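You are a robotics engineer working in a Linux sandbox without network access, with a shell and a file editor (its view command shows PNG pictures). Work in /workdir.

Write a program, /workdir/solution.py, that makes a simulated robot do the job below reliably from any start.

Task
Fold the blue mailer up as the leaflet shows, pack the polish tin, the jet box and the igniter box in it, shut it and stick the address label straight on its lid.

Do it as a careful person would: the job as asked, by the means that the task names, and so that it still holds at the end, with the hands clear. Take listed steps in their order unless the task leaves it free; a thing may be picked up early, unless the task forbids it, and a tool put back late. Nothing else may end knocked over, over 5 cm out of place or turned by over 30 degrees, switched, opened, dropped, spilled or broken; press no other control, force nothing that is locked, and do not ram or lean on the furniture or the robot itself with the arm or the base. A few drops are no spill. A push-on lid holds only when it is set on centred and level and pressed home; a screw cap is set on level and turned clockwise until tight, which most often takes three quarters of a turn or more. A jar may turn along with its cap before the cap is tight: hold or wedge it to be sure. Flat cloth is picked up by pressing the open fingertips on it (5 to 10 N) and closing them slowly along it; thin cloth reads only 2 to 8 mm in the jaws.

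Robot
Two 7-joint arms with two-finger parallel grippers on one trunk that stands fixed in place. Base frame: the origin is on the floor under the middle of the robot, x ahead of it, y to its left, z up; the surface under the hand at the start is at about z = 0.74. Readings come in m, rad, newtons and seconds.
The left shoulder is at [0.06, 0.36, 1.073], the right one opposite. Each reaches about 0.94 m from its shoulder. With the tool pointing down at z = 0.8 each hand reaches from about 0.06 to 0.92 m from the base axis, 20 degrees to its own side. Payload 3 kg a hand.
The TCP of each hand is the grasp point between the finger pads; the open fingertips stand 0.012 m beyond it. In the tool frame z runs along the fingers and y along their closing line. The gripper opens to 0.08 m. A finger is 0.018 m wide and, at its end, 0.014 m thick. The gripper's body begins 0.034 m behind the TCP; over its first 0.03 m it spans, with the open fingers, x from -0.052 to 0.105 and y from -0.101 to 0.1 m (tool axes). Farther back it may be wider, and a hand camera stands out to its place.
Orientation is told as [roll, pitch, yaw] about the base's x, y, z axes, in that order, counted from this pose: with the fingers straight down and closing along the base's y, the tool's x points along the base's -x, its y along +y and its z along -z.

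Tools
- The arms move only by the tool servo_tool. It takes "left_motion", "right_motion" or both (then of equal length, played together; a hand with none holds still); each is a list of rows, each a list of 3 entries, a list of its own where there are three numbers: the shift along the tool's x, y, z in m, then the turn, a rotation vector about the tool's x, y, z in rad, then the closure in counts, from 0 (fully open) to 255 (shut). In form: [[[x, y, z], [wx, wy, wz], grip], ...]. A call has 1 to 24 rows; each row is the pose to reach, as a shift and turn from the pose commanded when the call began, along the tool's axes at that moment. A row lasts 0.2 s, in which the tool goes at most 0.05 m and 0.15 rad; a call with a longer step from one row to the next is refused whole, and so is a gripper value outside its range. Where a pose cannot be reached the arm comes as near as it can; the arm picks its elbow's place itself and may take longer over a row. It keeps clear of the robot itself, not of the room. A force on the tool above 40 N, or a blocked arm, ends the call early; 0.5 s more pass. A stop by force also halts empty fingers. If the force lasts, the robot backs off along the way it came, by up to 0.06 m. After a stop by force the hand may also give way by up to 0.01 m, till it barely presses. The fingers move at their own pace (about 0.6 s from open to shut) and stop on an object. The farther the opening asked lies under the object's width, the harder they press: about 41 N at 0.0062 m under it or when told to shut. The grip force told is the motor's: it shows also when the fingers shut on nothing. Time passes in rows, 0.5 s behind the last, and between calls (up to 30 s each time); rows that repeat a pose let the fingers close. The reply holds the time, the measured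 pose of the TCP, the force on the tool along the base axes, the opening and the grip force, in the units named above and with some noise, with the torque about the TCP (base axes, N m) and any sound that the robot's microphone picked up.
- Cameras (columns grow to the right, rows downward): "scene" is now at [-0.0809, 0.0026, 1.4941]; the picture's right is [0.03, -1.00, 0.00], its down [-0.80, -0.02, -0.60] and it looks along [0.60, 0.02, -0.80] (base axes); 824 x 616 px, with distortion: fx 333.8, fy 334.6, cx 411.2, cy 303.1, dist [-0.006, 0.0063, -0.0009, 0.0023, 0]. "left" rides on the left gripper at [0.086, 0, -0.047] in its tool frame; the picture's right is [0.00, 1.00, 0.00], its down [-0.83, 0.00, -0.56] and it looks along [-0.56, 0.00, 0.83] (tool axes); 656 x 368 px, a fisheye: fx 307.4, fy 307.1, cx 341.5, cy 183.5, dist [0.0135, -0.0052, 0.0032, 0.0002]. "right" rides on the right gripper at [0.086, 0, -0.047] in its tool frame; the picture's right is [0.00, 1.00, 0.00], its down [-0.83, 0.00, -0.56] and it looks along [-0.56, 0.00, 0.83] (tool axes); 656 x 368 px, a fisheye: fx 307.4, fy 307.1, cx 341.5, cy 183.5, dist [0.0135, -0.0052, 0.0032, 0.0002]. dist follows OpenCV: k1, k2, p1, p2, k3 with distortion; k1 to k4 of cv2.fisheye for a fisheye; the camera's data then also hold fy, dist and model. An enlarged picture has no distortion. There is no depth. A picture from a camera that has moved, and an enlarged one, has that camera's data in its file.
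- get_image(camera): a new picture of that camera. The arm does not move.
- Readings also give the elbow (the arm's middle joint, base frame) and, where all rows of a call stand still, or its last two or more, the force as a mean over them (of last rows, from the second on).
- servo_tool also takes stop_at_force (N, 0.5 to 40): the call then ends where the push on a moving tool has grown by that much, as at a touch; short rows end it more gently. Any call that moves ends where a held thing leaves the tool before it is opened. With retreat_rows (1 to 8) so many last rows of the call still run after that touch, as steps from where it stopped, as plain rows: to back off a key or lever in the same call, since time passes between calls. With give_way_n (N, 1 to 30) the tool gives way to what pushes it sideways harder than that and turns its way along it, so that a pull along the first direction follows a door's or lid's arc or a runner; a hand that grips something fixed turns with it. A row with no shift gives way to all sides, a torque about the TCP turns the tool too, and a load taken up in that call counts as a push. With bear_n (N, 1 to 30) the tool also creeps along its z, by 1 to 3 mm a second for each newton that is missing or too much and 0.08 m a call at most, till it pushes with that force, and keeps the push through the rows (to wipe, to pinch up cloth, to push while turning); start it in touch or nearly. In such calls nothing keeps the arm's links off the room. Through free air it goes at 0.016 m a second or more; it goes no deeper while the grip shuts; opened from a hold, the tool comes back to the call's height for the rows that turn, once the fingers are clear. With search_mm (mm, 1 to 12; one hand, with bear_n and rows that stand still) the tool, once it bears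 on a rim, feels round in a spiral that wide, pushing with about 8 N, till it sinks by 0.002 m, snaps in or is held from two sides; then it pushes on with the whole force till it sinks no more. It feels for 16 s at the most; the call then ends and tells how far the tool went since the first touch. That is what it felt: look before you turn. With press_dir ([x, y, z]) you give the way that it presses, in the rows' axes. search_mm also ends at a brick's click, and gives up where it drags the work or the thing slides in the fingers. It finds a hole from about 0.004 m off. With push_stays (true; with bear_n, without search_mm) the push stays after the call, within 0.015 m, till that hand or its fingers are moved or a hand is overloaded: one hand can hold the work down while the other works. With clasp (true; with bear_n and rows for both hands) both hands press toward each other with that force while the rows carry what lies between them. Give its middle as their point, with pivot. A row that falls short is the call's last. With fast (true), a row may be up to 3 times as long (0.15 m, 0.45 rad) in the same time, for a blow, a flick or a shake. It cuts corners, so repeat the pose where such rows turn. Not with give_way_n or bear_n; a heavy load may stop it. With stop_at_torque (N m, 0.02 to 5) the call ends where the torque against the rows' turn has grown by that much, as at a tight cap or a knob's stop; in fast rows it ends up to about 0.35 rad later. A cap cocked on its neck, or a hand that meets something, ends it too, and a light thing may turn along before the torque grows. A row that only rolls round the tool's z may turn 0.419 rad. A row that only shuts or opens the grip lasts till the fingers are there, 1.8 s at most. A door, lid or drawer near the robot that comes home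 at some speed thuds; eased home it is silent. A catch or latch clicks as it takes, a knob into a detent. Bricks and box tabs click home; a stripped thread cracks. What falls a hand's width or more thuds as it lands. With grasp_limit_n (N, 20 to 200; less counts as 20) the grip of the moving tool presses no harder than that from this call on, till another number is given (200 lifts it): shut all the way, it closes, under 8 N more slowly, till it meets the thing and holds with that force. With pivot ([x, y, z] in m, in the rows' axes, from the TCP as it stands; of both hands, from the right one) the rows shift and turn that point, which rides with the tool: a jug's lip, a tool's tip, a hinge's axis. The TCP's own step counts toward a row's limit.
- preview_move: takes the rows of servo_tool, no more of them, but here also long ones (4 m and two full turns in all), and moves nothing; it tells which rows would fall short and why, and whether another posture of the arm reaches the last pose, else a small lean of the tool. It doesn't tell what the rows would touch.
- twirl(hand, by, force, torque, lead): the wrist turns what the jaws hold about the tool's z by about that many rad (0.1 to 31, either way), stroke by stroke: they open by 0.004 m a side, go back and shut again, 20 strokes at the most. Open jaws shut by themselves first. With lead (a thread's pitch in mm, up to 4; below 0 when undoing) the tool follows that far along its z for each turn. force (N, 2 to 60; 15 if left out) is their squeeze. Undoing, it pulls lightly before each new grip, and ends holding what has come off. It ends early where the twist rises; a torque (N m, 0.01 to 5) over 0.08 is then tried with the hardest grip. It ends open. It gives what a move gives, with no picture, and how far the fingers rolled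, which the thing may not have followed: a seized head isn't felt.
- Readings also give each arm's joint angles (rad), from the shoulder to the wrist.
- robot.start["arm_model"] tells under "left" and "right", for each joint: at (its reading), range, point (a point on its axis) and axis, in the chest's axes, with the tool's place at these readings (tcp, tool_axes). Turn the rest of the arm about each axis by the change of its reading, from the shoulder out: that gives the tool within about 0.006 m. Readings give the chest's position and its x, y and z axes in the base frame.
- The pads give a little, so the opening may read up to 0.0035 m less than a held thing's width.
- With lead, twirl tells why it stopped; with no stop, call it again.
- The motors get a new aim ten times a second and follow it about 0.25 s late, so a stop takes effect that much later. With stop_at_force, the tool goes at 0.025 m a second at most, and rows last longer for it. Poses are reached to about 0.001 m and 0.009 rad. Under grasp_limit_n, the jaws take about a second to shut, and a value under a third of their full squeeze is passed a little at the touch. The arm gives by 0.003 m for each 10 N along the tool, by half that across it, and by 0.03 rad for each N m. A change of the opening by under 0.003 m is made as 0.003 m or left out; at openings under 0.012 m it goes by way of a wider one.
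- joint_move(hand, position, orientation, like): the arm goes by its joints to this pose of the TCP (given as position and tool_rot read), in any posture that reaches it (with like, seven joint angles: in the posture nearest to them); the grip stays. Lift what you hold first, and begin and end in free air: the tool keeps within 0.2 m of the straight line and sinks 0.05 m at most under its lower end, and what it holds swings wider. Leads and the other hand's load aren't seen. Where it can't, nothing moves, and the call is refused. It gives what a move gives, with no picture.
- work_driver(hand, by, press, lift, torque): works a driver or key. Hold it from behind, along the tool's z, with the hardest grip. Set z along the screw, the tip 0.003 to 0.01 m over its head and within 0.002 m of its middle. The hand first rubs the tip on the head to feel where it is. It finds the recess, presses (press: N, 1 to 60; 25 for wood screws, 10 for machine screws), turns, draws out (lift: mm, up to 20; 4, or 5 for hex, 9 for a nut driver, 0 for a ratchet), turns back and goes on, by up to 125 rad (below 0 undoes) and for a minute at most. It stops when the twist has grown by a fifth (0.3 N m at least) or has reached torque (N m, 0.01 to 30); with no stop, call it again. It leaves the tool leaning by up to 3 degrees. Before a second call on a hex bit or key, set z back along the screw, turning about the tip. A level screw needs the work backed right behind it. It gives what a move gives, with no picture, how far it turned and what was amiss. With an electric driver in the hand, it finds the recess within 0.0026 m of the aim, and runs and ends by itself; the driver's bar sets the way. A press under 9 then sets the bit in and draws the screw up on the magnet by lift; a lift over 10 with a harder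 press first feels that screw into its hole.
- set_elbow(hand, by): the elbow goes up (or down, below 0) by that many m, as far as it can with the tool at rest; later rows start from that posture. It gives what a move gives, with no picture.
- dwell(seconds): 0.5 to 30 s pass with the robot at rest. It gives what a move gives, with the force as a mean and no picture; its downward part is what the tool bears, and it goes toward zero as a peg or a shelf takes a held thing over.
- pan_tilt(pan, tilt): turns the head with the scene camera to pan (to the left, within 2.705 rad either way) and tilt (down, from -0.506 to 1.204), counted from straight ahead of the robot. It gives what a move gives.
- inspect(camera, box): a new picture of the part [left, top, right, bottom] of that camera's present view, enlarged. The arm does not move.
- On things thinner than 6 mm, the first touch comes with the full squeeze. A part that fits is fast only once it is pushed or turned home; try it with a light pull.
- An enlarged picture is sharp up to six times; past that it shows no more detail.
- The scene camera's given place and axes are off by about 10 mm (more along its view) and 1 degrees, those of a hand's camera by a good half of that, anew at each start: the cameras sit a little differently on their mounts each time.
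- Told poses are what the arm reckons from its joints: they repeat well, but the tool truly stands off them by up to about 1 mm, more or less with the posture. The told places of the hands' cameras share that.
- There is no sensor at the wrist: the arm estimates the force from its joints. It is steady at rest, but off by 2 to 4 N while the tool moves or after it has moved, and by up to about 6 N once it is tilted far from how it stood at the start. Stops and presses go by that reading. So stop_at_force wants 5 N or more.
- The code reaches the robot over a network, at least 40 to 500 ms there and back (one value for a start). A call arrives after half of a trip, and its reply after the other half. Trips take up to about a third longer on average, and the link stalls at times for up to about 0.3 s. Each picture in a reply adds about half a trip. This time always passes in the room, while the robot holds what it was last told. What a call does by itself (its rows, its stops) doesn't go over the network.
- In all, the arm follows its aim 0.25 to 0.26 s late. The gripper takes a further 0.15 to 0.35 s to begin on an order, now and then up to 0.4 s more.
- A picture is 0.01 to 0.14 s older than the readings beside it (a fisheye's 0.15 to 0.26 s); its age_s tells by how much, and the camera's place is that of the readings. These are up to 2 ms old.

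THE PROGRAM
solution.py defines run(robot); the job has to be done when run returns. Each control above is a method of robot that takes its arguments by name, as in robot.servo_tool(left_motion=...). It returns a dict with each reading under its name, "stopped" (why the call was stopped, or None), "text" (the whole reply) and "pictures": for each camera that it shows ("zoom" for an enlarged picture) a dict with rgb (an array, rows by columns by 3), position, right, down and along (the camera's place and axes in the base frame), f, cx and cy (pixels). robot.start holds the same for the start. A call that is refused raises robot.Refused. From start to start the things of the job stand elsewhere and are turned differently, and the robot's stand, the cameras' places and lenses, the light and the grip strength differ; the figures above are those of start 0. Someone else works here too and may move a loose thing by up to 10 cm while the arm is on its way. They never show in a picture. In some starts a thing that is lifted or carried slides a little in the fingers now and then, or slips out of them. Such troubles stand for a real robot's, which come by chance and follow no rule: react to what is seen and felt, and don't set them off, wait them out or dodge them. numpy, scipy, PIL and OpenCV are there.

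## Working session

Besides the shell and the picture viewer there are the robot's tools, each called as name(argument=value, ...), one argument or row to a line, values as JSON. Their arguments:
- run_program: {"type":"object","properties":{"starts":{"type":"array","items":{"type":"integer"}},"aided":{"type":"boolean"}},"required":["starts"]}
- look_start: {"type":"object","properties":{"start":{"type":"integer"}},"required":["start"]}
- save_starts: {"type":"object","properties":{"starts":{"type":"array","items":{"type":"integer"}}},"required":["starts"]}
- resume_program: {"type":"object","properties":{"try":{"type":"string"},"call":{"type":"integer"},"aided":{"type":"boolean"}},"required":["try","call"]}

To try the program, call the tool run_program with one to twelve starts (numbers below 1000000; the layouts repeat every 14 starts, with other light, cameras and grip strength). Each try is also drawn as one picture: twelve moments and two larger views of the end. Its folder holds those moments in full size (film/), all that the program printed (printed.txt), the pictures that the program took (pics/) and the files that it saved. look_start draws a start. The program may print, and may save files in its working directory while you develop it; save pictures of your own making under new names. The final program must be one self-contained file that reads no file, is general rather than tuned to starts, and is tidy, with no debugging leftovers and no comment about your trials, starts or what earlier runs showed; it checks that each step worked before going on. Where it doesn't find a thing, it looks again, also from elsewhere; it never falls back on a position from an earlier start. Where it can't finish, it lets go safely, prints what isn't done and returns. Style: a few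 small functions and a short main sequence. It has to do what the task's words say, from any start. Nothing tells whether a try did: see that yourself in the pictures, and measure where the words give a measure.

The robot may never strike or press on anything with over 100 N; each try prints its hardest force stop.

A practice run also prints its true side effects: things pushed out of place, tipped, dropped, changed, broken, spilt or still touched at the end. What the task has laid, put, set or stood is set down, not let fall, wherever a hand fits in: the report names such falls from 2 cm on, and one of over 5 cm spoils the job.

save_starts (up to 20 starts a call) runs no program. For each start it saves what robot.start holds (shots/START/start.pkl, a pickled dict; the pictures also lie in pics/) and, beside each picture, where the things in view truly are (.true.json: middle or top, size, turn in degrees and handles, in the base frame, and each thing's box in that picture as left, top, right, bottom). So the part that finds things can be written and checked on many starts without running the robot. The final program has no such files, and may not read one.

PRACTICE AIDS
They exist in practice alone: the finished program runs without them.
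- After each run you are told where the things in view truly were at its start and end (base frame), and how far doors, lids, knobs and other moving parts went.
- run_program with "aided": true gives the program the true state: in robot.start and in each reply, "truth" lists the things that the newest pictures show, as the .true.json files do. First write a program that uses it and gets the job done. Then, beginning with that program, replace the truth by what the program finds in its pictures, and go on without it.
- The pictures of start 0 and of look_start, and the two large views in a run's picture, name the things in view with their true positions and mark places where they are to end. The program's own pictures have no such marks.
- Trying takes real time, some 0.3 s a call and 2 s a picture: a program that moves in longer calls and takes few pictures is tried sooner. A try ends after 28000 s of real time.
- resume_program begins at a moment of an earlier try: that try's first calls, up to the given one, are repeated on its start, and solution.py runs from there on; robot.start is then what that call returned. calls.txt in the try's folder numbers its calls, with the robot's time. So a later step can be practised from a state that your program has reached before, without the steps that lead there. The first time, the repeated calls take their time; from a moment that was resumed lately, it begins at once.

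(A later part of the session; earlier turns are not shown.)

resume_program(
  try="056_start0",
  call=61,
  aided=true,
)

```text
start 0: the program ran to its end; ended at 144 s after 21 calls; force stops 1, the hardest at 40 N; side effects: kit box left inner is still touched; kit box right front ear is still touched; picture: runs/058_start0/film.png
truly, at the start (base frame, m): blue mailer middle [0.424, 0.026, 0.741], turned -85.0 degrees; polish tin middle [0.383, 0.353, 0.757], turned -48.0 degrees; blue mailer inside top [0.428, 0.027, 0.743], turned -85.0 degrees; jet box middle [0.42, 0.427, 0.757], turned 4.0 degrees; igniter box middle [0.484, 0.385, 0.757], turned -91.0 degrees; address label middle [0.516, -0.352, 0.815], turned -70.0 degrees; spares board middle [0.492, 0.386, 0.744], turned -87.0 degrees; blue mailer back wall middle [0.517, 0.034, 0.741], turned to -0.0 degrees (shut 90.0, open 0.0); blue mailer right back ear middle [0.526, -0.088, 0.741], turned to 0.0 degrees (shut 90.0, open 0.0); blue mailer right outer wall middle [0.435, -0.103, 0.741], turned to 0.0 degrees (shut 90.0, open 0.0); blue mailer right wall top middle [0.438, -0.138, 0.741], turned to 0.0 degrees (shut 90.0, open 0.0); blue mailer right lid wing middle [0.618, -0.069, 0.741], turned to 0.0 degrees (shut 90.0, open 0.0); blue mailer lid middle [0.608, 0.041, 0.741], turned to -0.0 degrees (shut 90.0, open 0.0); blue mailer right inner wall middle [0.44, -0.172, 0.741], turned to 0.0 degrees (shut 90.0, open 0.0); blue mailer front wall middle [0.332, 0.019, 0.741], turned to 0.0 degrees (shut 90.0, open 0.0); blue mailer right front ear middle [0.343, -0.103, 0.741], turned to -0.0 degrees (shut 90.0, open 0.0)
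truly, at the end (base frame, m): blue mailer middle [0.526, 0.035, 0.742], turned -76.0 degrees; polish tin middle [0.383, 0.353, 0.757], turned -48.0 degrees; blue mailer inside top [0.53, 0.036, 0.743], turned -76.0 degrees; jet box middle [0.42, 0.427, 0.757], turned 4.0 degrees; igniter box middle [0.484, 0.385, 0.757], turned -91.0 degrees; address label middle [0.516, -0.352, 0.815], turned -70.0 degrees; blue mailer left inner wall middle [0.478, 0.229, 0.741], turned to 0.3 degrees (shut 90.0, open 0.0); blue mailer right front ear middle [0.501, -0.096, 0.772], turned to 17.8 degrees (shut 90.0, open 0.0); blue mailer left wall top middle [0.487, 0.195, 0.742], turned to -0.3 degrees (shut 90.0, open 0.0); blue mailer left outer wall middle [0.495, 0.161, 0.742], turned to 0.0 degrees (shut 90.0, open 0.0); blue mailer right outer wall middle [0.557, -0.091, 0.742], turned to 0.0 degrees (shut 90.0, open 0.0); blue mailer right wall top middle [0.565, -0.125, 0.742], turned to 0.6 degrees (shut 90.0, open 0.0); blue mailer left front ear middle [0.432, 0.138, 0.771], turned to -4.5 degrees (shut 90.0, open 0.0); blue mailer right inner wall middle [0.574, -0.158, 0.742], turned to 0.9 degrees (shut 90.0, open 0.0); blue mailer left back ear middle [0.563, 0.142, 0.782], turned to 89.4 degrees (shut 90.0, open 0.0); blue mailer front wall middle [0.463, 0.02, 0.773], turned to 84.3 degrees (shut 90.0, open 0.0)
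truly, parts that move: blue mailer back wall turns from 90 (shut) to 0 (open) degrees: -0 at the start, -0 to 45.6 on the way, 45.6 at the end; blue mailer right back ear turns from 90 (shut) to 0 (open) degrees: 0 at the start, 0 to 92 on the way, 91.6 at the end; blue mailer right outer wall turns from 90 (shut) to 0 (open) degrees: 0 at the start, -2.7 to 0.1 on the way, 0 at the end; blue mailer right wall top turns from 90 (shut) to 0 (open) degrees: 0 at the start, -1 to 0.9 on the way, 0.6 at the end; blue mailer right lid wing turns from 90 (shut) to 0 (open) degrees: 0 at the start, 0 to 0 on the way, 0 at the end; blue mailer lid turns from 90 (shut) to 0 (open) degrees: -0 at the start, -0 to -0 on the way, -0 at the end; blue mailer right inner wall turns from 90 (shut) to 0 (open) degrees: 0 at the start, 0 to 1.2 on the way, 0.9 at the end; blue mailer front wall turns from 90 (shut) to 0 (open) degrees: 0 at the start, 0 to 145.1 on the way, 84.3 at the end
== stage 6 at t 114.8
hold l F[-5.8  2.9 22.4] e[0. 0. 0.] o80.0
over l F[-3.5  1.9 22.9] e[ 1.2 -0.3  0.2] o80.0 r F[-13.9  -2.6  24.3] e[-2.9  0.9  8.9] o0.0
   [ 5. -1.  1.] y1 t0 BW=45.6 FW=145.1 LBE=89.5 LFE=-15.6 RBE=91.7 RFE=-15.6 RWT=-0.7
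rest (left lid wing at 45.8) [ 5. -1.  2.] y1 t0 FW=77.0 LBE=89.5 LFE=-4.5 LIW=0.6 LLW=0.7 RBE=91.7 RFE=-4.5
after (left lid wing at 45.8) [ 5. -1.  2.] y1 t0 FW=77.0 LBE=89.5 LFE=-4.5 LIW=0.6 LLW=0.7 RBE=91.7 RFE=-4.5
== stage 7 at t 138.6
front ear r F[-3.7 -2.2  0.7] e[-0.8 -0.5  0.3] o0.0
   [0. 0. 3.] y0 t1 FW=97.8 LBE=89.5 LFE=-4.5 LIW=0.6 LOW=0.7 RBE=91.7 RFE=31.8 RIW=1.2 ROW=-2.7 RWT=0.9
STOPPED stopped in row 4 (left hand): the force on the tool passed its limit at 40 N (the readings
halted [24.  7.  2.] y7 t0 FW=84.3 LBE=89.4 LFE=-4.5 RBE=91.6 RFE=17.8 RIW=0.9 RWT=0.6
```

```bash
cd /workdir; ls; ls dev; wc -l dev/*.py; cat dev/core.py
```

```text
__pycache__
a.png
all.png
b.png
dev
geo0.py
mk
mont
pics
pr
rect.py
runs
shots
solution.py
start0
aid.py
chk.py
core.py
dbg.py
dry.py
e1.py
e2.py
e3.py
e4.py
e5.py
e6.py
e7.py
fold.py
geo.py
ik.py
lib.py
m.py
t.py
top.py
   32 dev/aid.py
   55 dev/chk.py
   63 dev/core.py
   45 dev/dbg.py
   72 dev/dry.py
   26 dev/e1.py
   15 dev/e2.py
   23 dev/e3.py
   18 dev/e4.py
   22 dev/e5.py
   15 dev/e6.py
   19 dev/e7.py
  147 dev/fold.py
   73 dev/geo.py
   27 dev/ik.py
   78 dev/lib.py
   13 dev/m.py
    9 dev/t.py
   13 dev/top.py
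  765 total
import numpy as np, cv2
from scipy.spatial.transform import Rotation as Rot
LEFT, RIGHT = 1, -1
NAME = {LEFT: 'left', RIGHT: 'right'}
DOWN = np.diag([-1., 1., -1.])
def sind(a): return np.sin(np.radians(a))
def cosd(a): return np.cos(np.radians(a))
def turn(axis, degrees): return Rot.from_euler(axis, degrees, degrees=True).as_matrix()
def aim(yaw=0, lean=0, roll=0):
    """Tool axes: yaw 0 has the camera toward the robot; lean raises the camera; roll tips the closing line."""
    return turn('z', yaw) @ turn('y', lean) @ turn('x', roll) @ DOWN
class Halt(Exception): pass
class Frame:
    def __init__(s, origin, yaw): s.origin, s.yaw, s.axes = np.array(origin, float), yaw, turn('z', yaw)
    def out(s, p): return s.origin + np.asarray(p, float) @ s.axes.T
    def into(s, p): return (np.asarray(p, float) - s.origin) @ s.axes
    def tilted(s, v, degrees):
        N = Frame(s.origin, s.yaw); N.axes = s.axes @ turn('x', degrees); N.origin = s.out((0, v, 0)) - N.axes @ [0, v, 0]; return N
    def carry(s, N, pose): return N.out(s.into(pose[0])), N.axes @ s.axes.T @ pose[1]
    def pose(s, p, R, point=(0, 0, 12)): return s.out(np.asarray(p, float) - R @ np.asarray(point, float)), s.axes @ R
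class Rig:
    def __init__(s, robot):
        s.robot, s.last = robot, robot.start
        s.goal = {h: s.measured(h) for h in NAME}
        s.gap = {h: s.read(h, 'opening') * 1000 for h in NAME}
        s.gap = {h: 80 if g > 77 else 0 if g < 1.5 else g for h, g in s.gap.items()}
    def read(s, h, what): return np.array(s.last[f'{NAME[h]}_{what}'])
    def measured(s, h): return s.read(h, 'position') * 1000, Rot.from_euler('xyz', s.read(h, 'tool_rot')).as_matrix() @ DOWN
    def rows(s, h, poses):
        p0, R0 = s.goal[h]
        return [[(R0.T @ (p - p0) / 1000).tolist(), Rot.from_matrix(R0.T @ R).as_rotvec().tolist(), float(255 * (1 - gap / 80))] for p, R, gap in poses]
    def play(s, paths, step=40, gap=None, **options):
        dense = {h: [] for h in paths}
        if gap is not None: s.gap.update({h: gap for h in paths})
        for i in range(len(next(iter(paths.values())))):
            legs = {h: (path[i - 1] if i else s.goal[h], path[i]) for h, path in paths.items()}
            spin = {h: Rot.from_matrix(a[1].T @ b[1]).as_rotvec() for h, (a, b) in legs.items()}
            n = int(np.ceil(max(max(np.linalg.norm(b[0] - a[0]) / step, np.linalg.norm(spin[h]) / .14, .01) for h, (a, b) in legs.items()) - 1e-3))
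            for h, (a, b) in legs.items():
                if len(b) > 2: s.gap[h] = b[2]
                dense[h] += [(a[0] + (b[0] - a[0]) * k / n, a[1] @ Rot.from_rotvec(spin[h] * k / n).as_matrix(), s.gap[h]) for k in range(1, n + 1)]
        for i in range(0, len(next(iter(dense.values()))), 24):
            s.last = s.robot.servo_tool(**{NAME[h] + '_motion': s.rows(h, dense[h][i:i + 24]) for h in paths}, **options)
            more = [m for m in s.last['text'].split('head pan')[-1].split('\n')[1:] if 'stops so far' not in m]
            if more and not s.last['stopped']: print('NOTE', ' | '.join(more)[:300])
            if s.last['stopped']:
                if 'as was asked' not in s.last['stopped']: print('STOPPED', s.last['stopped'][:90]); raise Halt
                s.goal = {h: s.measured(h) for h in NAME}
                return False
            for h in paths:
                s.goal[h] = dense[h][i:i + 24][-1][:2]
                e = np.linalg.norm(s.measured(h)[0] - s.goal[h][0]); a = Rot.from_matrix(s.measured(h)[1].T @ s.goal[h][1]).magnitude()
                if 'bear_n' in options: s.goal[h] = s.measured(h)
                elif e > 13 or a > .07: print('OFF', NAME[h], round(e, 1), round(a, 3)); raise Halt
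        return True
    def move(s, h, *poses, **options): return s.play({h: poses}, **options)
    def shift(s, h, d, **options): return s.move(h, (s.goal[h][0] + d, s.goal[h][1]), **options)
    def jaws(s, h, gap, **options): return s.move(h, s.goal[h], gap=gap, **options)
    def bear(s, h, force, way, rises=(0,) * 8, **options):
        p, R = s.goal[h]
        return s.move(h, *[(p + [0, 0, z], R) for z in rises], bear_n=force, press_dir=(R.T @ way).tolist(), **options)
    def let_off(s, h, d):
        s.shift(h, d); s.goal[h] = s.measured(h)
```

```bash
cd /workdir; cat dev/fold.py; cat dev/m.py; cat dev/dbg.py
```

```text
def lowest(R, gap=0):
    """The point of the fingertips that meets a level surface first, in tool axes."""
    dip = np.round(R[2, :2], 2)
    return np.array([-9 * np.sign(dip[0]), -(gap / 2 + 14) * np.sign(dip[1]), 12])
def home(g, h):
    g.move(h, (np.array([450., h * 300, 1040]), aim(-h * 20)))
def rise(g, h, z=1010):
    p, R = g.goal[h]
    if p[2] < z: g.move(h, (np.array([p[0], p[1], z]), R))
def hold(g, M, h, u, v, R, force=18, gap=80, over=90):
    tip = lowest(R, gap)
    g.move(h, M.pose((u, v, over), R, tip), M.pose((u, v, 12), R, tip), gap=gap)
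    g.move(h, M.pose((u, v, 3), R, tip), step=3)
    g.bear(h, force, [0, 0, -1], push_stays=True); show(g, M, 'hold', h)
def tip_at(g, M, h, point): return M.into(g.measured(h)[0] + g.measured(h)[1] @ point)
def swing(hinge, out, radius, angle): return np.array([*(np.array(hinge) + np.array(out) * radius * cosd(angle)), radius * sind(angle)])
def trace(g, M, h, path, hinge, out, point, split=99, spots=[(110, -70, 60)]):
    for i in range(0, len(path), split):
        g.move(h, *path[i:i + split]); t = tip_at(g, M, h, point); x = (t[:2] - hinge) @ out; a = np.degrees(np.arctan2(t[2], x)); F = g.read(h, 'force') @ M.axes; f = F[:2] @ out
        tag = '  at %.0f r %.1f N %.1f P %.1f Fv %.1f' % (a, np.hypot(x, t[2]), f * cosd(a) + F[2] * sind(a), f * sind(a) - F[2] * cosd(a), F[:2] @ [-out[1], out[0]])
        angles(g, M, tag, spots) if split < 99 else print(tag)
def lift_edge(g, M, h, hinge, out, length, R, point, squeeze, top, pace=3):
    """Push a fingertip against the edge of a flat panel and swing the panel up by friction."""
    outside = swing(hinge, out, length + 7, 0)
    g.move(h, M.pose(outside + [0, 0, 10], R, point)); g.move(h, M.pose(outside + [0, 0, 4], R, point))
    fix = outside + [0, 0, 4] - tip_at(g, M, h, point)
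    at = lambda p: M.pose(p + fix, R, point)
    g.move(h, at(outside + [0, 0, 1.3]))
    g.move(h, at(swing(hinge, out, length - 1.6 * squeeze, 0) + [0, 0, 1.3]), step=1); show(g, M, 'in', h)
    found = (tip_at(g, M, h, point)[:2] - hinge) @ out - length; print('edge found at', found)
    hinge = hinge + found * np.array(out)
    g.move(h, at(swing(hinge, out, length - squeeze, 0) + [0, 0, -3]), step=1.5); show(g, M, 'down', h)
    angles, a = [], 0
    while a < top: angles.append(a); a += np.degrees(min(pace + a / 2, 3 * pace) / length)
    trace(g, M, h, [at(swing(hinge, out, length - squeeze, a) + [0, 0, min(a, 10) * .15]) for a in angles + [top]], hinge, out, point)
def look(g, M, tag, spots=((-70, 0, 20), (110, 0, 60))):
    T = angles(g, M, tag, spots)
    return truth_frame(T.values()) if 'blue mailer' in T else M
def raise_front(g, M, A):
    B, v = -A, A * 30
    R, pt = aim(-90 * A), np.array([0, A * 14, 12])
    g.move(A, M.pose((-133, v, 120), R, pt), M.pose((-133, v, 12), R, pt), gap=0)
    hold(g, M, B, 55, B * 80, aim(-90 * B, -22), force=20); expect(FW=None)
    lift_edge(g, M, A, np.array([-61.5, v]), (-1, 0), 62.5, R, pt, 4.2, 72)
    g.move(A, M.pose((-125, v, 60), R, pt), step=10); expect(FW=35)
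def pinch_front(g, M, h, v, rest=34):
    """Take the leaning front wall between half open jaws, set it upright and grip it."""
    R, edge = aim(-90 * h), swing((-61.5, v), (-1, 0), 62.5, rest)
    start = edge + [8, 0, -12]; expect(FW=None)
    g.move(h, M.pose(start + [0, 0, 45], R), M.pose(start + [0, 0, 45], R), gap=40)
    g.move(h, M.pose(start, R), M.pose(start + [11, 0, 0], R), M.pose((-76, v, 38), aim(-90 * h, -10)), M.pose((-61.5, v, 42), aim(-90 * h, -20)), step=8)
    g.jaws(h, 0); show(g, M, 'pinched')
def crease_back(g, M, A):
    B, v = -A, A * 66
    pinch_front(g, M, A, v)
    g.let_off(B, [0, 0, 20]); g.move(B, M.pose((60, B * 150, 140), aim(-90 * B, -22)), M.pose((110, B * 150, 140), aim(-180 * B, -24)), gap=0)
    hold(g, M, B, 85, B * 66, aim(-180 * B, -24), force=18, gap=0, over=60)
    R = aim(-90 * A, -20); point = R.T @ [0, 0, -40.5] + [0, 0, 12]
    def base_at(a): return M.pose(swing((61.5, v), (-1, 0), 123, a) + [0, 0, 1.5], turn('y', a / 5) @ R, point)
    g.move(A, *[base_at(k) for k in [*range(4, 85, 5), *range(76, 34, -8)]])
    g.let_off(B, M.axes @ [10, 0, 28]); g.move(B, M.pose((130, B * 270, 130), aim(-180 * B)))
    g.move(A, *[base_at(k) for k in range(30, -1, -6)]); expect(BW=30)
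    M = slide(g, M, A, Frame([490, M.origin[1] + 30 * (M.origin[1] < -100), M.origin[2]], M.yaw))
    g.move(A, M.pose((-66, v, 40), R), gap=40); g.move(A, M.pose((-95, v, 32), aim(-90 * A)), M.pose((-100, v, 100), aim(-90 * A)), step=15); expect(FW=48)
    return M
def slide(g, M, h, N):
    p, R = g.goal[h]; relocate(N)
    g.move(h, (N.out(M.into(p)), N.axes @ M.axes.T @ R), step=15)
    return N
def hold_flap(g, M, h, u, v, gap=0, lean=0):
    g.move(h, M.pose((u, v + h * 20, 140), aim(-90 * h)), gap=gap)
    hold(g, M, h, u, v, aim(-90 * h, lean), force=23, gap=gap, over=70)
def push_lid(g, M, h, rest, top):
    """Swing the lid up by the tip of its tuck flap, which ends between the open jaws."""
    v = h * 48; expect(BW=None)
    def at(a, d=(0, 0, 0)):
        depth = np.interp(a, [rest, rest + 25, 90], [26, 12, 22]); R = turn('y', np.interp(a, [95, 140], [2, 15])) @ aim(-90 * h, np.interp(a, [95, 140], [-18, 0]))
        return M.pose(swing((61.5, v), (1, 0), 238, a) + swing((0, 0), (1, 0), -depth, max(a, 90)) + d, R, (0, h * 40, 12))
    g.move(h, M.pose((100, h * 130, 270), aim(-90 * h)), at(rest, (22, 0, 60)), at(rest, (22, 0, 0)), at(rest, (6, 0, -4)), gap=80)
    g.move(h, *[at(a) for a in [*range(rest, rest + 16, 2), *range(rest + 16, top, 5), top]]); show(g, M, 'lid')
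    return at
def overfold_back(g, M, rest=30, top=140):
    hold_flap(g, M, LEFT, 5, 197, 80); at = push_lid(g, M, RIGHT, rest, top); look(g, M, '  ', [(30, 60, 40)])
    g.move(RIGHT, *[at(a) for a in range(top - 8, 60, -8)], at(64, (22, 0, 0)), at(64, (22, 0, 50))); expect(BW=62)
    g.move(RIGHT, M.pose((60, -220, 260), aim(70)))
def sweep(hinge, start, sense, reach, angle, R, finger, half):
    """Where a fingertip stands that holds an upright flap at this angle."""
    along = turn('z', sense * angle) @ [*start, 0]; push = sense * np.cross([0, 0, 1], along)
    return np.array(hinge) + reach * along - push * (1.5 + np.abs(push @ R[:, :2]) @ half), R, finger
def back_ear(g, M, h):
    side = NAME[h][0].upper(); expect(**{side + 'BE': None})
    def at(a, d=(0, 0, 0)):
        gap = np.interp(a, [40, 90], [80, 46]); R = aim(-h * np.interp(a, [0, 80], [70, 0]), np.interp(a, [0, 120], [-18, -10]), -h * np.interp(a, [60, 120], [0, 10]))
        p, R, f = sweep((np.interp(a, [0, 40, 90, 150], [76, 68, 74, 82]), h * 95, 26), (0, h), h, np.interp(a, [0, 90, 140], [48, 44, 38]), a, R, (0, h * (gap / 2 + 7), 12), (9, 7))
        return (*M.pose(p + d, R, f), gap)
    g.move(h, at(-8, (24, h * 45, 90)), at(-8, (24, h * 35, 30)), at(-8, (24, h * 30, -2)), at(-8, (24, 0, -2)))
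    g.move(h, *[at(a) for a in range(-8, 171, 12)], at(170, (10, 0, 0)), step=12); look(g, M, '  ', [(50, h * 40, 40)])
    g.move(h, at(150, (0, 0, 5)), at(130, (-3, 0, 15)), at(130, (-15, 0, 70)), step=15); expect(**{side + 'BE': 88, 'BW': 42})
    g.move(h, M.pose((-20, h * 170, 140), aim(0)))
def overfold_front(g, M, h, top=168):
    R, hinge, point = aim(0, 6), np.array([-61.5, h * 25]), (-9, 0, 12); expect(FW=None)
    def at(a): return M.pose((swing(hinge, (-1, 0), 62.5, a) - [1.5, 0, 7] if a <= 90 else swing(hinge, (-1, 0), np.interp(a, [90, 160], [55, 47]), a - 2) + [0, 0, 1.5]), R, point)
    g.move(h, M.pose((-90, h * 60, 130), R, point), M.pose((-117, h * 25, 70), R, point), M.pose((-117, h * 25, 34), R, point), gap=0)
    g.move(h, *[at(a) for a in range(54, 136, 6)], step=12)
    g.move(h, at(144), at(152), at(160), step=3); show(g, M, 'over'); look(g, M, '  ', [(-30, -h * 30, 20)])
    g.move(h, *[at(a) for a in range(150, 70, -9)], M.pose((-85, h * 40, 110), R, point), step=12); expect(FW=83); look(g, M, 'rest', [(-60, -h * 30, 30)])
def front_ear(g, M, h):
    side = NAME[h][0].upper(); expect(**{side + 'FE': None})
    def at(a, d=(0, 0, 0)):
        R = aim(0, np.interp(a, [50, 110], [-6, 4]), -h * np.interp(a, [60, 150], [0, 6]))
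        p, R, f = sweep((np.interp(a, [90, 150], [-63, -68]), h * 95, 22), (0, h), -h, np.interp(a, [0, 90, 150], [52, 42, 38]), a, R, (0, 0, 12), (9, 14))
        return M.pose(p + d, R, f)
    g.move(h, at(-20, (20, 0, 110)), at(-20, (0, 0, 55)), at(-20), gap=0)
    g.move(h, *[at(a) for a in range(-20, 50, 10)], step=12); show(g, M, 'front ear', h); look(g, M, '  ', [(-60, h * 20, 40)])
    g.move(h, *[at(a) for a in range(50, 176, 12)], at(176), step=12); show(g, M, 'front ear', h); look(g, M, '  ', [(-60, h * 20, 40)])
    g.move(h, at(150, (0, 0, 3)), at(125, (0, 0, 8)), at(125, (0, 0, 60)), step=15); expect(**{side + 'FE': 88})
    nudge = lambda u, z: M.pose((u, h * 50, z), aim(0), (-9, 0, 12)); expect(FW=None)
    g.move(h, nudge(-94, 80), nudge(-94, 42), nudge(-65, 45), nudge(-80, 48), nudge(-75, 100), step=15); expect(FW=83)
def leave(g, h): g.let_off(h, [0, 0, 20]); g.shift(h, [0, 0, 110])
def take_flap(g, M, h, rest):
    """Set the lid upright by its tuck flap, grip that and press the mailer on the table with it."""
    push_lid(g, M, h, rest, 86); R = aim(-90 * h, -25)
    at = lambda gap: (*M.pose((61.5 - max(gap / 2 - 4, 0), h * 48, 207), R), gap)
    g.move(h, at(80), at(60), at(40), at(24), at(12), at(12), at(0), step=6); g.jaws(h, 0); expect(BW=90)
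    g.shift(h, [0, 0, -3.5]); show(g, M, 'flap')
def side_wall(g, M, h, tilt=13):
    side = NAME[h][0].upper(); held = g.goal[-h]; expect(**{side + 'OW': None})
    def tilted(a): return M.tilted(-h * 98, h * a)
    def finger(p, roll, gap=0, across=14, up=0): return p, aim(0, 0, -h * roll), (0, -h * (gap / 2 + across), 12 - up)
    def rising(a, N=M): return N.pose(*finger(swing((0, h * 98.3), (0, h), np.interp(a, [0, 45, 90], [131.7, 133, 131]), a) + [0, 0, 1.5], np.interp(a, [0, 90], [30, 15]), up=12))
    def folding(a, gap):
        p = swing((0, h * 98.3), (0, h), np.interp(a, [90, 180], [54, 47]), a - 2) + [0, 0, 64.6]
        return (*M.pose(*finger(p, np.interp(a, [90, 150], [15, 8]), gap, np.interp(a, [150, 175], [14, 4]))), gap)
    def tucking(a):
        p = swing((0, h * 91.5), (0, h), 41, a - 2) + [0, 0, 64.6]; gap = max(103 - h * p[1], 13)
        return (*M.pose(*finger(p, np.interp(a, [180, 230], [8, 0]), gap, 0)), gap)
    g.move(-h, *[M.carry(tilted(a), held) for a in range(0, tilt + 1)][1::4], M.carry(tilted(tilt), held)); show(g, M, 'tilted'); look(g, M, '  ', [(0, h * 100, 40)])
    N = tilted(tilt); p, R = rising(-7, N)
    g.move(h, (p + M.axes @ [0, h * 30, 110], R), (p + M.axes @ [0, h * 22, 0], R), (p, R), gap=0)
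    g.move(h, *[rising(a, N) for a in range(-4, 25, 4)], step=8); show(g, M, 'caught'); look(g, M, '  ', [(0, h * 100, 40)])
    steps = np.linspace(0, 1, 6)[1:]
    g.play({h: [rising(24 + 26 * k, tilted(tilt * (1 - k))) for k in steps], -h: [M.carry(tilted(tilt * (1 - k)), held) for k in steps]}); show(g, M, 'level'); look(g, M, '  ', [(0, h * 60, 40)])
    for path in ([rising(a) for a in range(55, 91, 5)], [folding(a, 0) for a in range(100, 141, 10)], [folding(a, min(a - 140, 40)) for a in range(150, 181, 10)], [tucking(a) for a in range(190, 231, 10)], [tucking(a) for a in range(240, 271, 10)]):
        g.move(h, *path, step=10); show(g, M, 'wall'); look(g, M, '  ', [(0, h * 40, 40)])
    g.jaws(h, 9); show(g, M, 'shut'); look(g, M, '  ', [(0, h * 40, 40)])
    g.shift(h, [0, 0, -5], step=1.5); show(g, M, 'down'); look(g, M, '  ', [(0, h * 40, 40)])
    g.jaws(h, 40); g.shift(h, [0, 0, 90]); g.shift(h, M.axes @ [0, h * 120, 20]); expect(**{side + 'OW': 90, side + 'WT': 90, side + 'IW': 90})
FROM, TO = 6, 9
def run(robot):
    g = Rig(robot); M = truth_frame(robot.start.get('truth') or robot.get_image(camera='scene')['truth']); A = LEFT if M.origin[1] < -30 else RIGHT
    stages = [lambda: (home(g, RIGHT), home(g, LEFT)), lambda: raise_front(g, M, A), lambda: crease_back(g, M, A), lambda: overfold_back(g, M), 
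        lambda: back_ear(g, M, RIGHT), lambda: (leave(g, LEFT), hold_flap(g, M, RIGHT, -25, -168, 30, -10), back_ear(g, M, LEFT)), 
        lambda: (leave(g, RIGHT), hold_flap(g, M, LEFT, 5, 197, 80), overfold_front(g, M, RIGHT)), lambda: front_ear(g, M, RIGHT), 
        lambda: (take_flap(g, M, RIGHT, 42), leave(g, LEFT)), lambda: front_ear(g, M, LEFT), lambda: side_wall(g, M, LEFT)]
    for i, stage in enumerate(stages[:99 if 'DRY' in globals() else TO + 1]):
        if i >= FROM or 'DRY' in globals(): 
            print('== stage', i, 'at t', g.last['t'])
            try: stage()
            except Halt: look(g, M, 'halted'); return
            M = look(g, M, 'after')
def project(pic, P):
    d = np.array(P, float) / 1000 - pic['position']
    x, y, z = d @ pic['right'], d @ pic['down'], d @ pic['along']
    if pic.get('model') == 'fisheye':
        r = np.hypot(x, y) + 1e-12; t = np.arctan2(r, z); k = pic['dist']
        t = t * (1 + k[0] * t**2 + k[1] * t**4 + k[2] * t**6 + k[3] * t**8); a, b = x / r * t, y / r * t
    else:
        a, b = x / z, y / z
        if pic.get('model') == 'radial':
            k = pic['dist']; q = a * a + b * b; g = 1 + k[0] * q + k[1] * q * q + k[4] * q**3
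            a, b = a * g + 2 * k[2] * a * b + k[3] * (q + 2 * a * a), b * g + k[2] * (q + 2 * b * b) + 2 * k[3] * a * b
    return np.stack([pic['f'] * a + pic['cx'], pic.get('fy', pic['f']) * b + pic['cy']], -1)
_sc = {}
def truth_frame(tr):
    m = [t for t in tr if t['name'] == 'blue mailer'][0]
    return Frame([m['centre'][0] * 1000, m['centre'][1] * 1000, 740], m['yaw'] + 90)
def report(tag, r):
    out = []
    for t in r.get('truth') or []:
        if 'moves' in t and abs(t['now']) > .7: out.append('%s=%.0f' % (''.join(w[0] for w in t['name'].split()[2:]).upper() if len(t['name'].split()) > 3 else 'lid', t['now']))
        elif t['name'] == 'blue mailer': out.insert(0, '%s y%.0f t%.0f' % (t['centre'], t['yaw'] + 90, t['tilt']))
    print(tag, ' '.join(out))
def peek(g, M, tag, at=(0, 0, 30), half=230):
    if 'p' not in _sc: _sc['p'] = g.robot.start.get('pictures', {}).get('scene') or g.robot.get_image(camera='scene')['pictures']['scene']
    pic = _sc['p']; P = M.out(at); c = project(pic, P); w = half * pic['f'] / np.linalg.norm(P - np.array(pic['position']) * 1000)
    r = g.robot.inspect(camera='scene', box=[int(c[0] - w), int(c[1] - .75 * w), int(c[0] + w), int(c[1] + .75 * w)]); report(tag, r); return r
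def show(g, M, tag, *hands, mean=False):
    if mean: g.last = g.robot.dwell(seconds=.5)
    print(tag, *['%s F%s e%s o%.1f' % (NAME[h][0], np.round(g.read(h, 'force') @ M.axes, 1), np.round((g.measured(h)[0] - g.goal[h][0]) @ M.axes, 1), g.read(h, 'opening') * 1000) for h in hands or NAME])
def angles(g, M, tag, spots=((0, 0, 30), (180, 60, 40))):
    if 'p' not in _sc: _sc['p'] = g.robot.start.get('pictures', {}).get('scene') or g.robot.get_image(camera='scene')['pictures']['scene']
    T = {}
    for at in spots:
        c = project(_sc['p'], M.out(at)); r = g.robot.inspect(camera='scene', box=[int(c[0] - 48), int(c[1] - 36), int(c[0] + 48), int(c[1] + 36)])
        T.update({t['name']: t for t in r['truth']})
    short = lambda n: ''.join(w[0] for w in n.split()[2:]).upper() if len(n.split()) > 3 else 'lid'
    m = T.get('blue mailer')
    for n in ('lid', 'left lid wing', 'right lid wing', 'tuck flap'):
        if m and 'blue mailer ' + n in T and 'blue mailer back wall' not in T:
            c = truth_frame([m]).into(np.array(T['blue mailer ' + n]['centre']) * 1000); tag += ' (%s at %.1f)' % (n, np.degrees(np.arctan2(c[2] - 1.5, c[0] - 61.5))); break
    print(tag, '%s y%.0f t%.0f' % (M.into(np.array(m['centre']) * 1000).round(), m['yaw'] + 90 - M.yaw, m['tilt']) if m else '', *['%s=%.1f' % (short(n), t['now']) for n, t in sorted(T.items()) if 'moves' in t and abs(t['now']) > .5])
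    return T
_expect = {}
def expect(**a): _expect.update(a)
def relocate(N): _expect['frame'] = N
```

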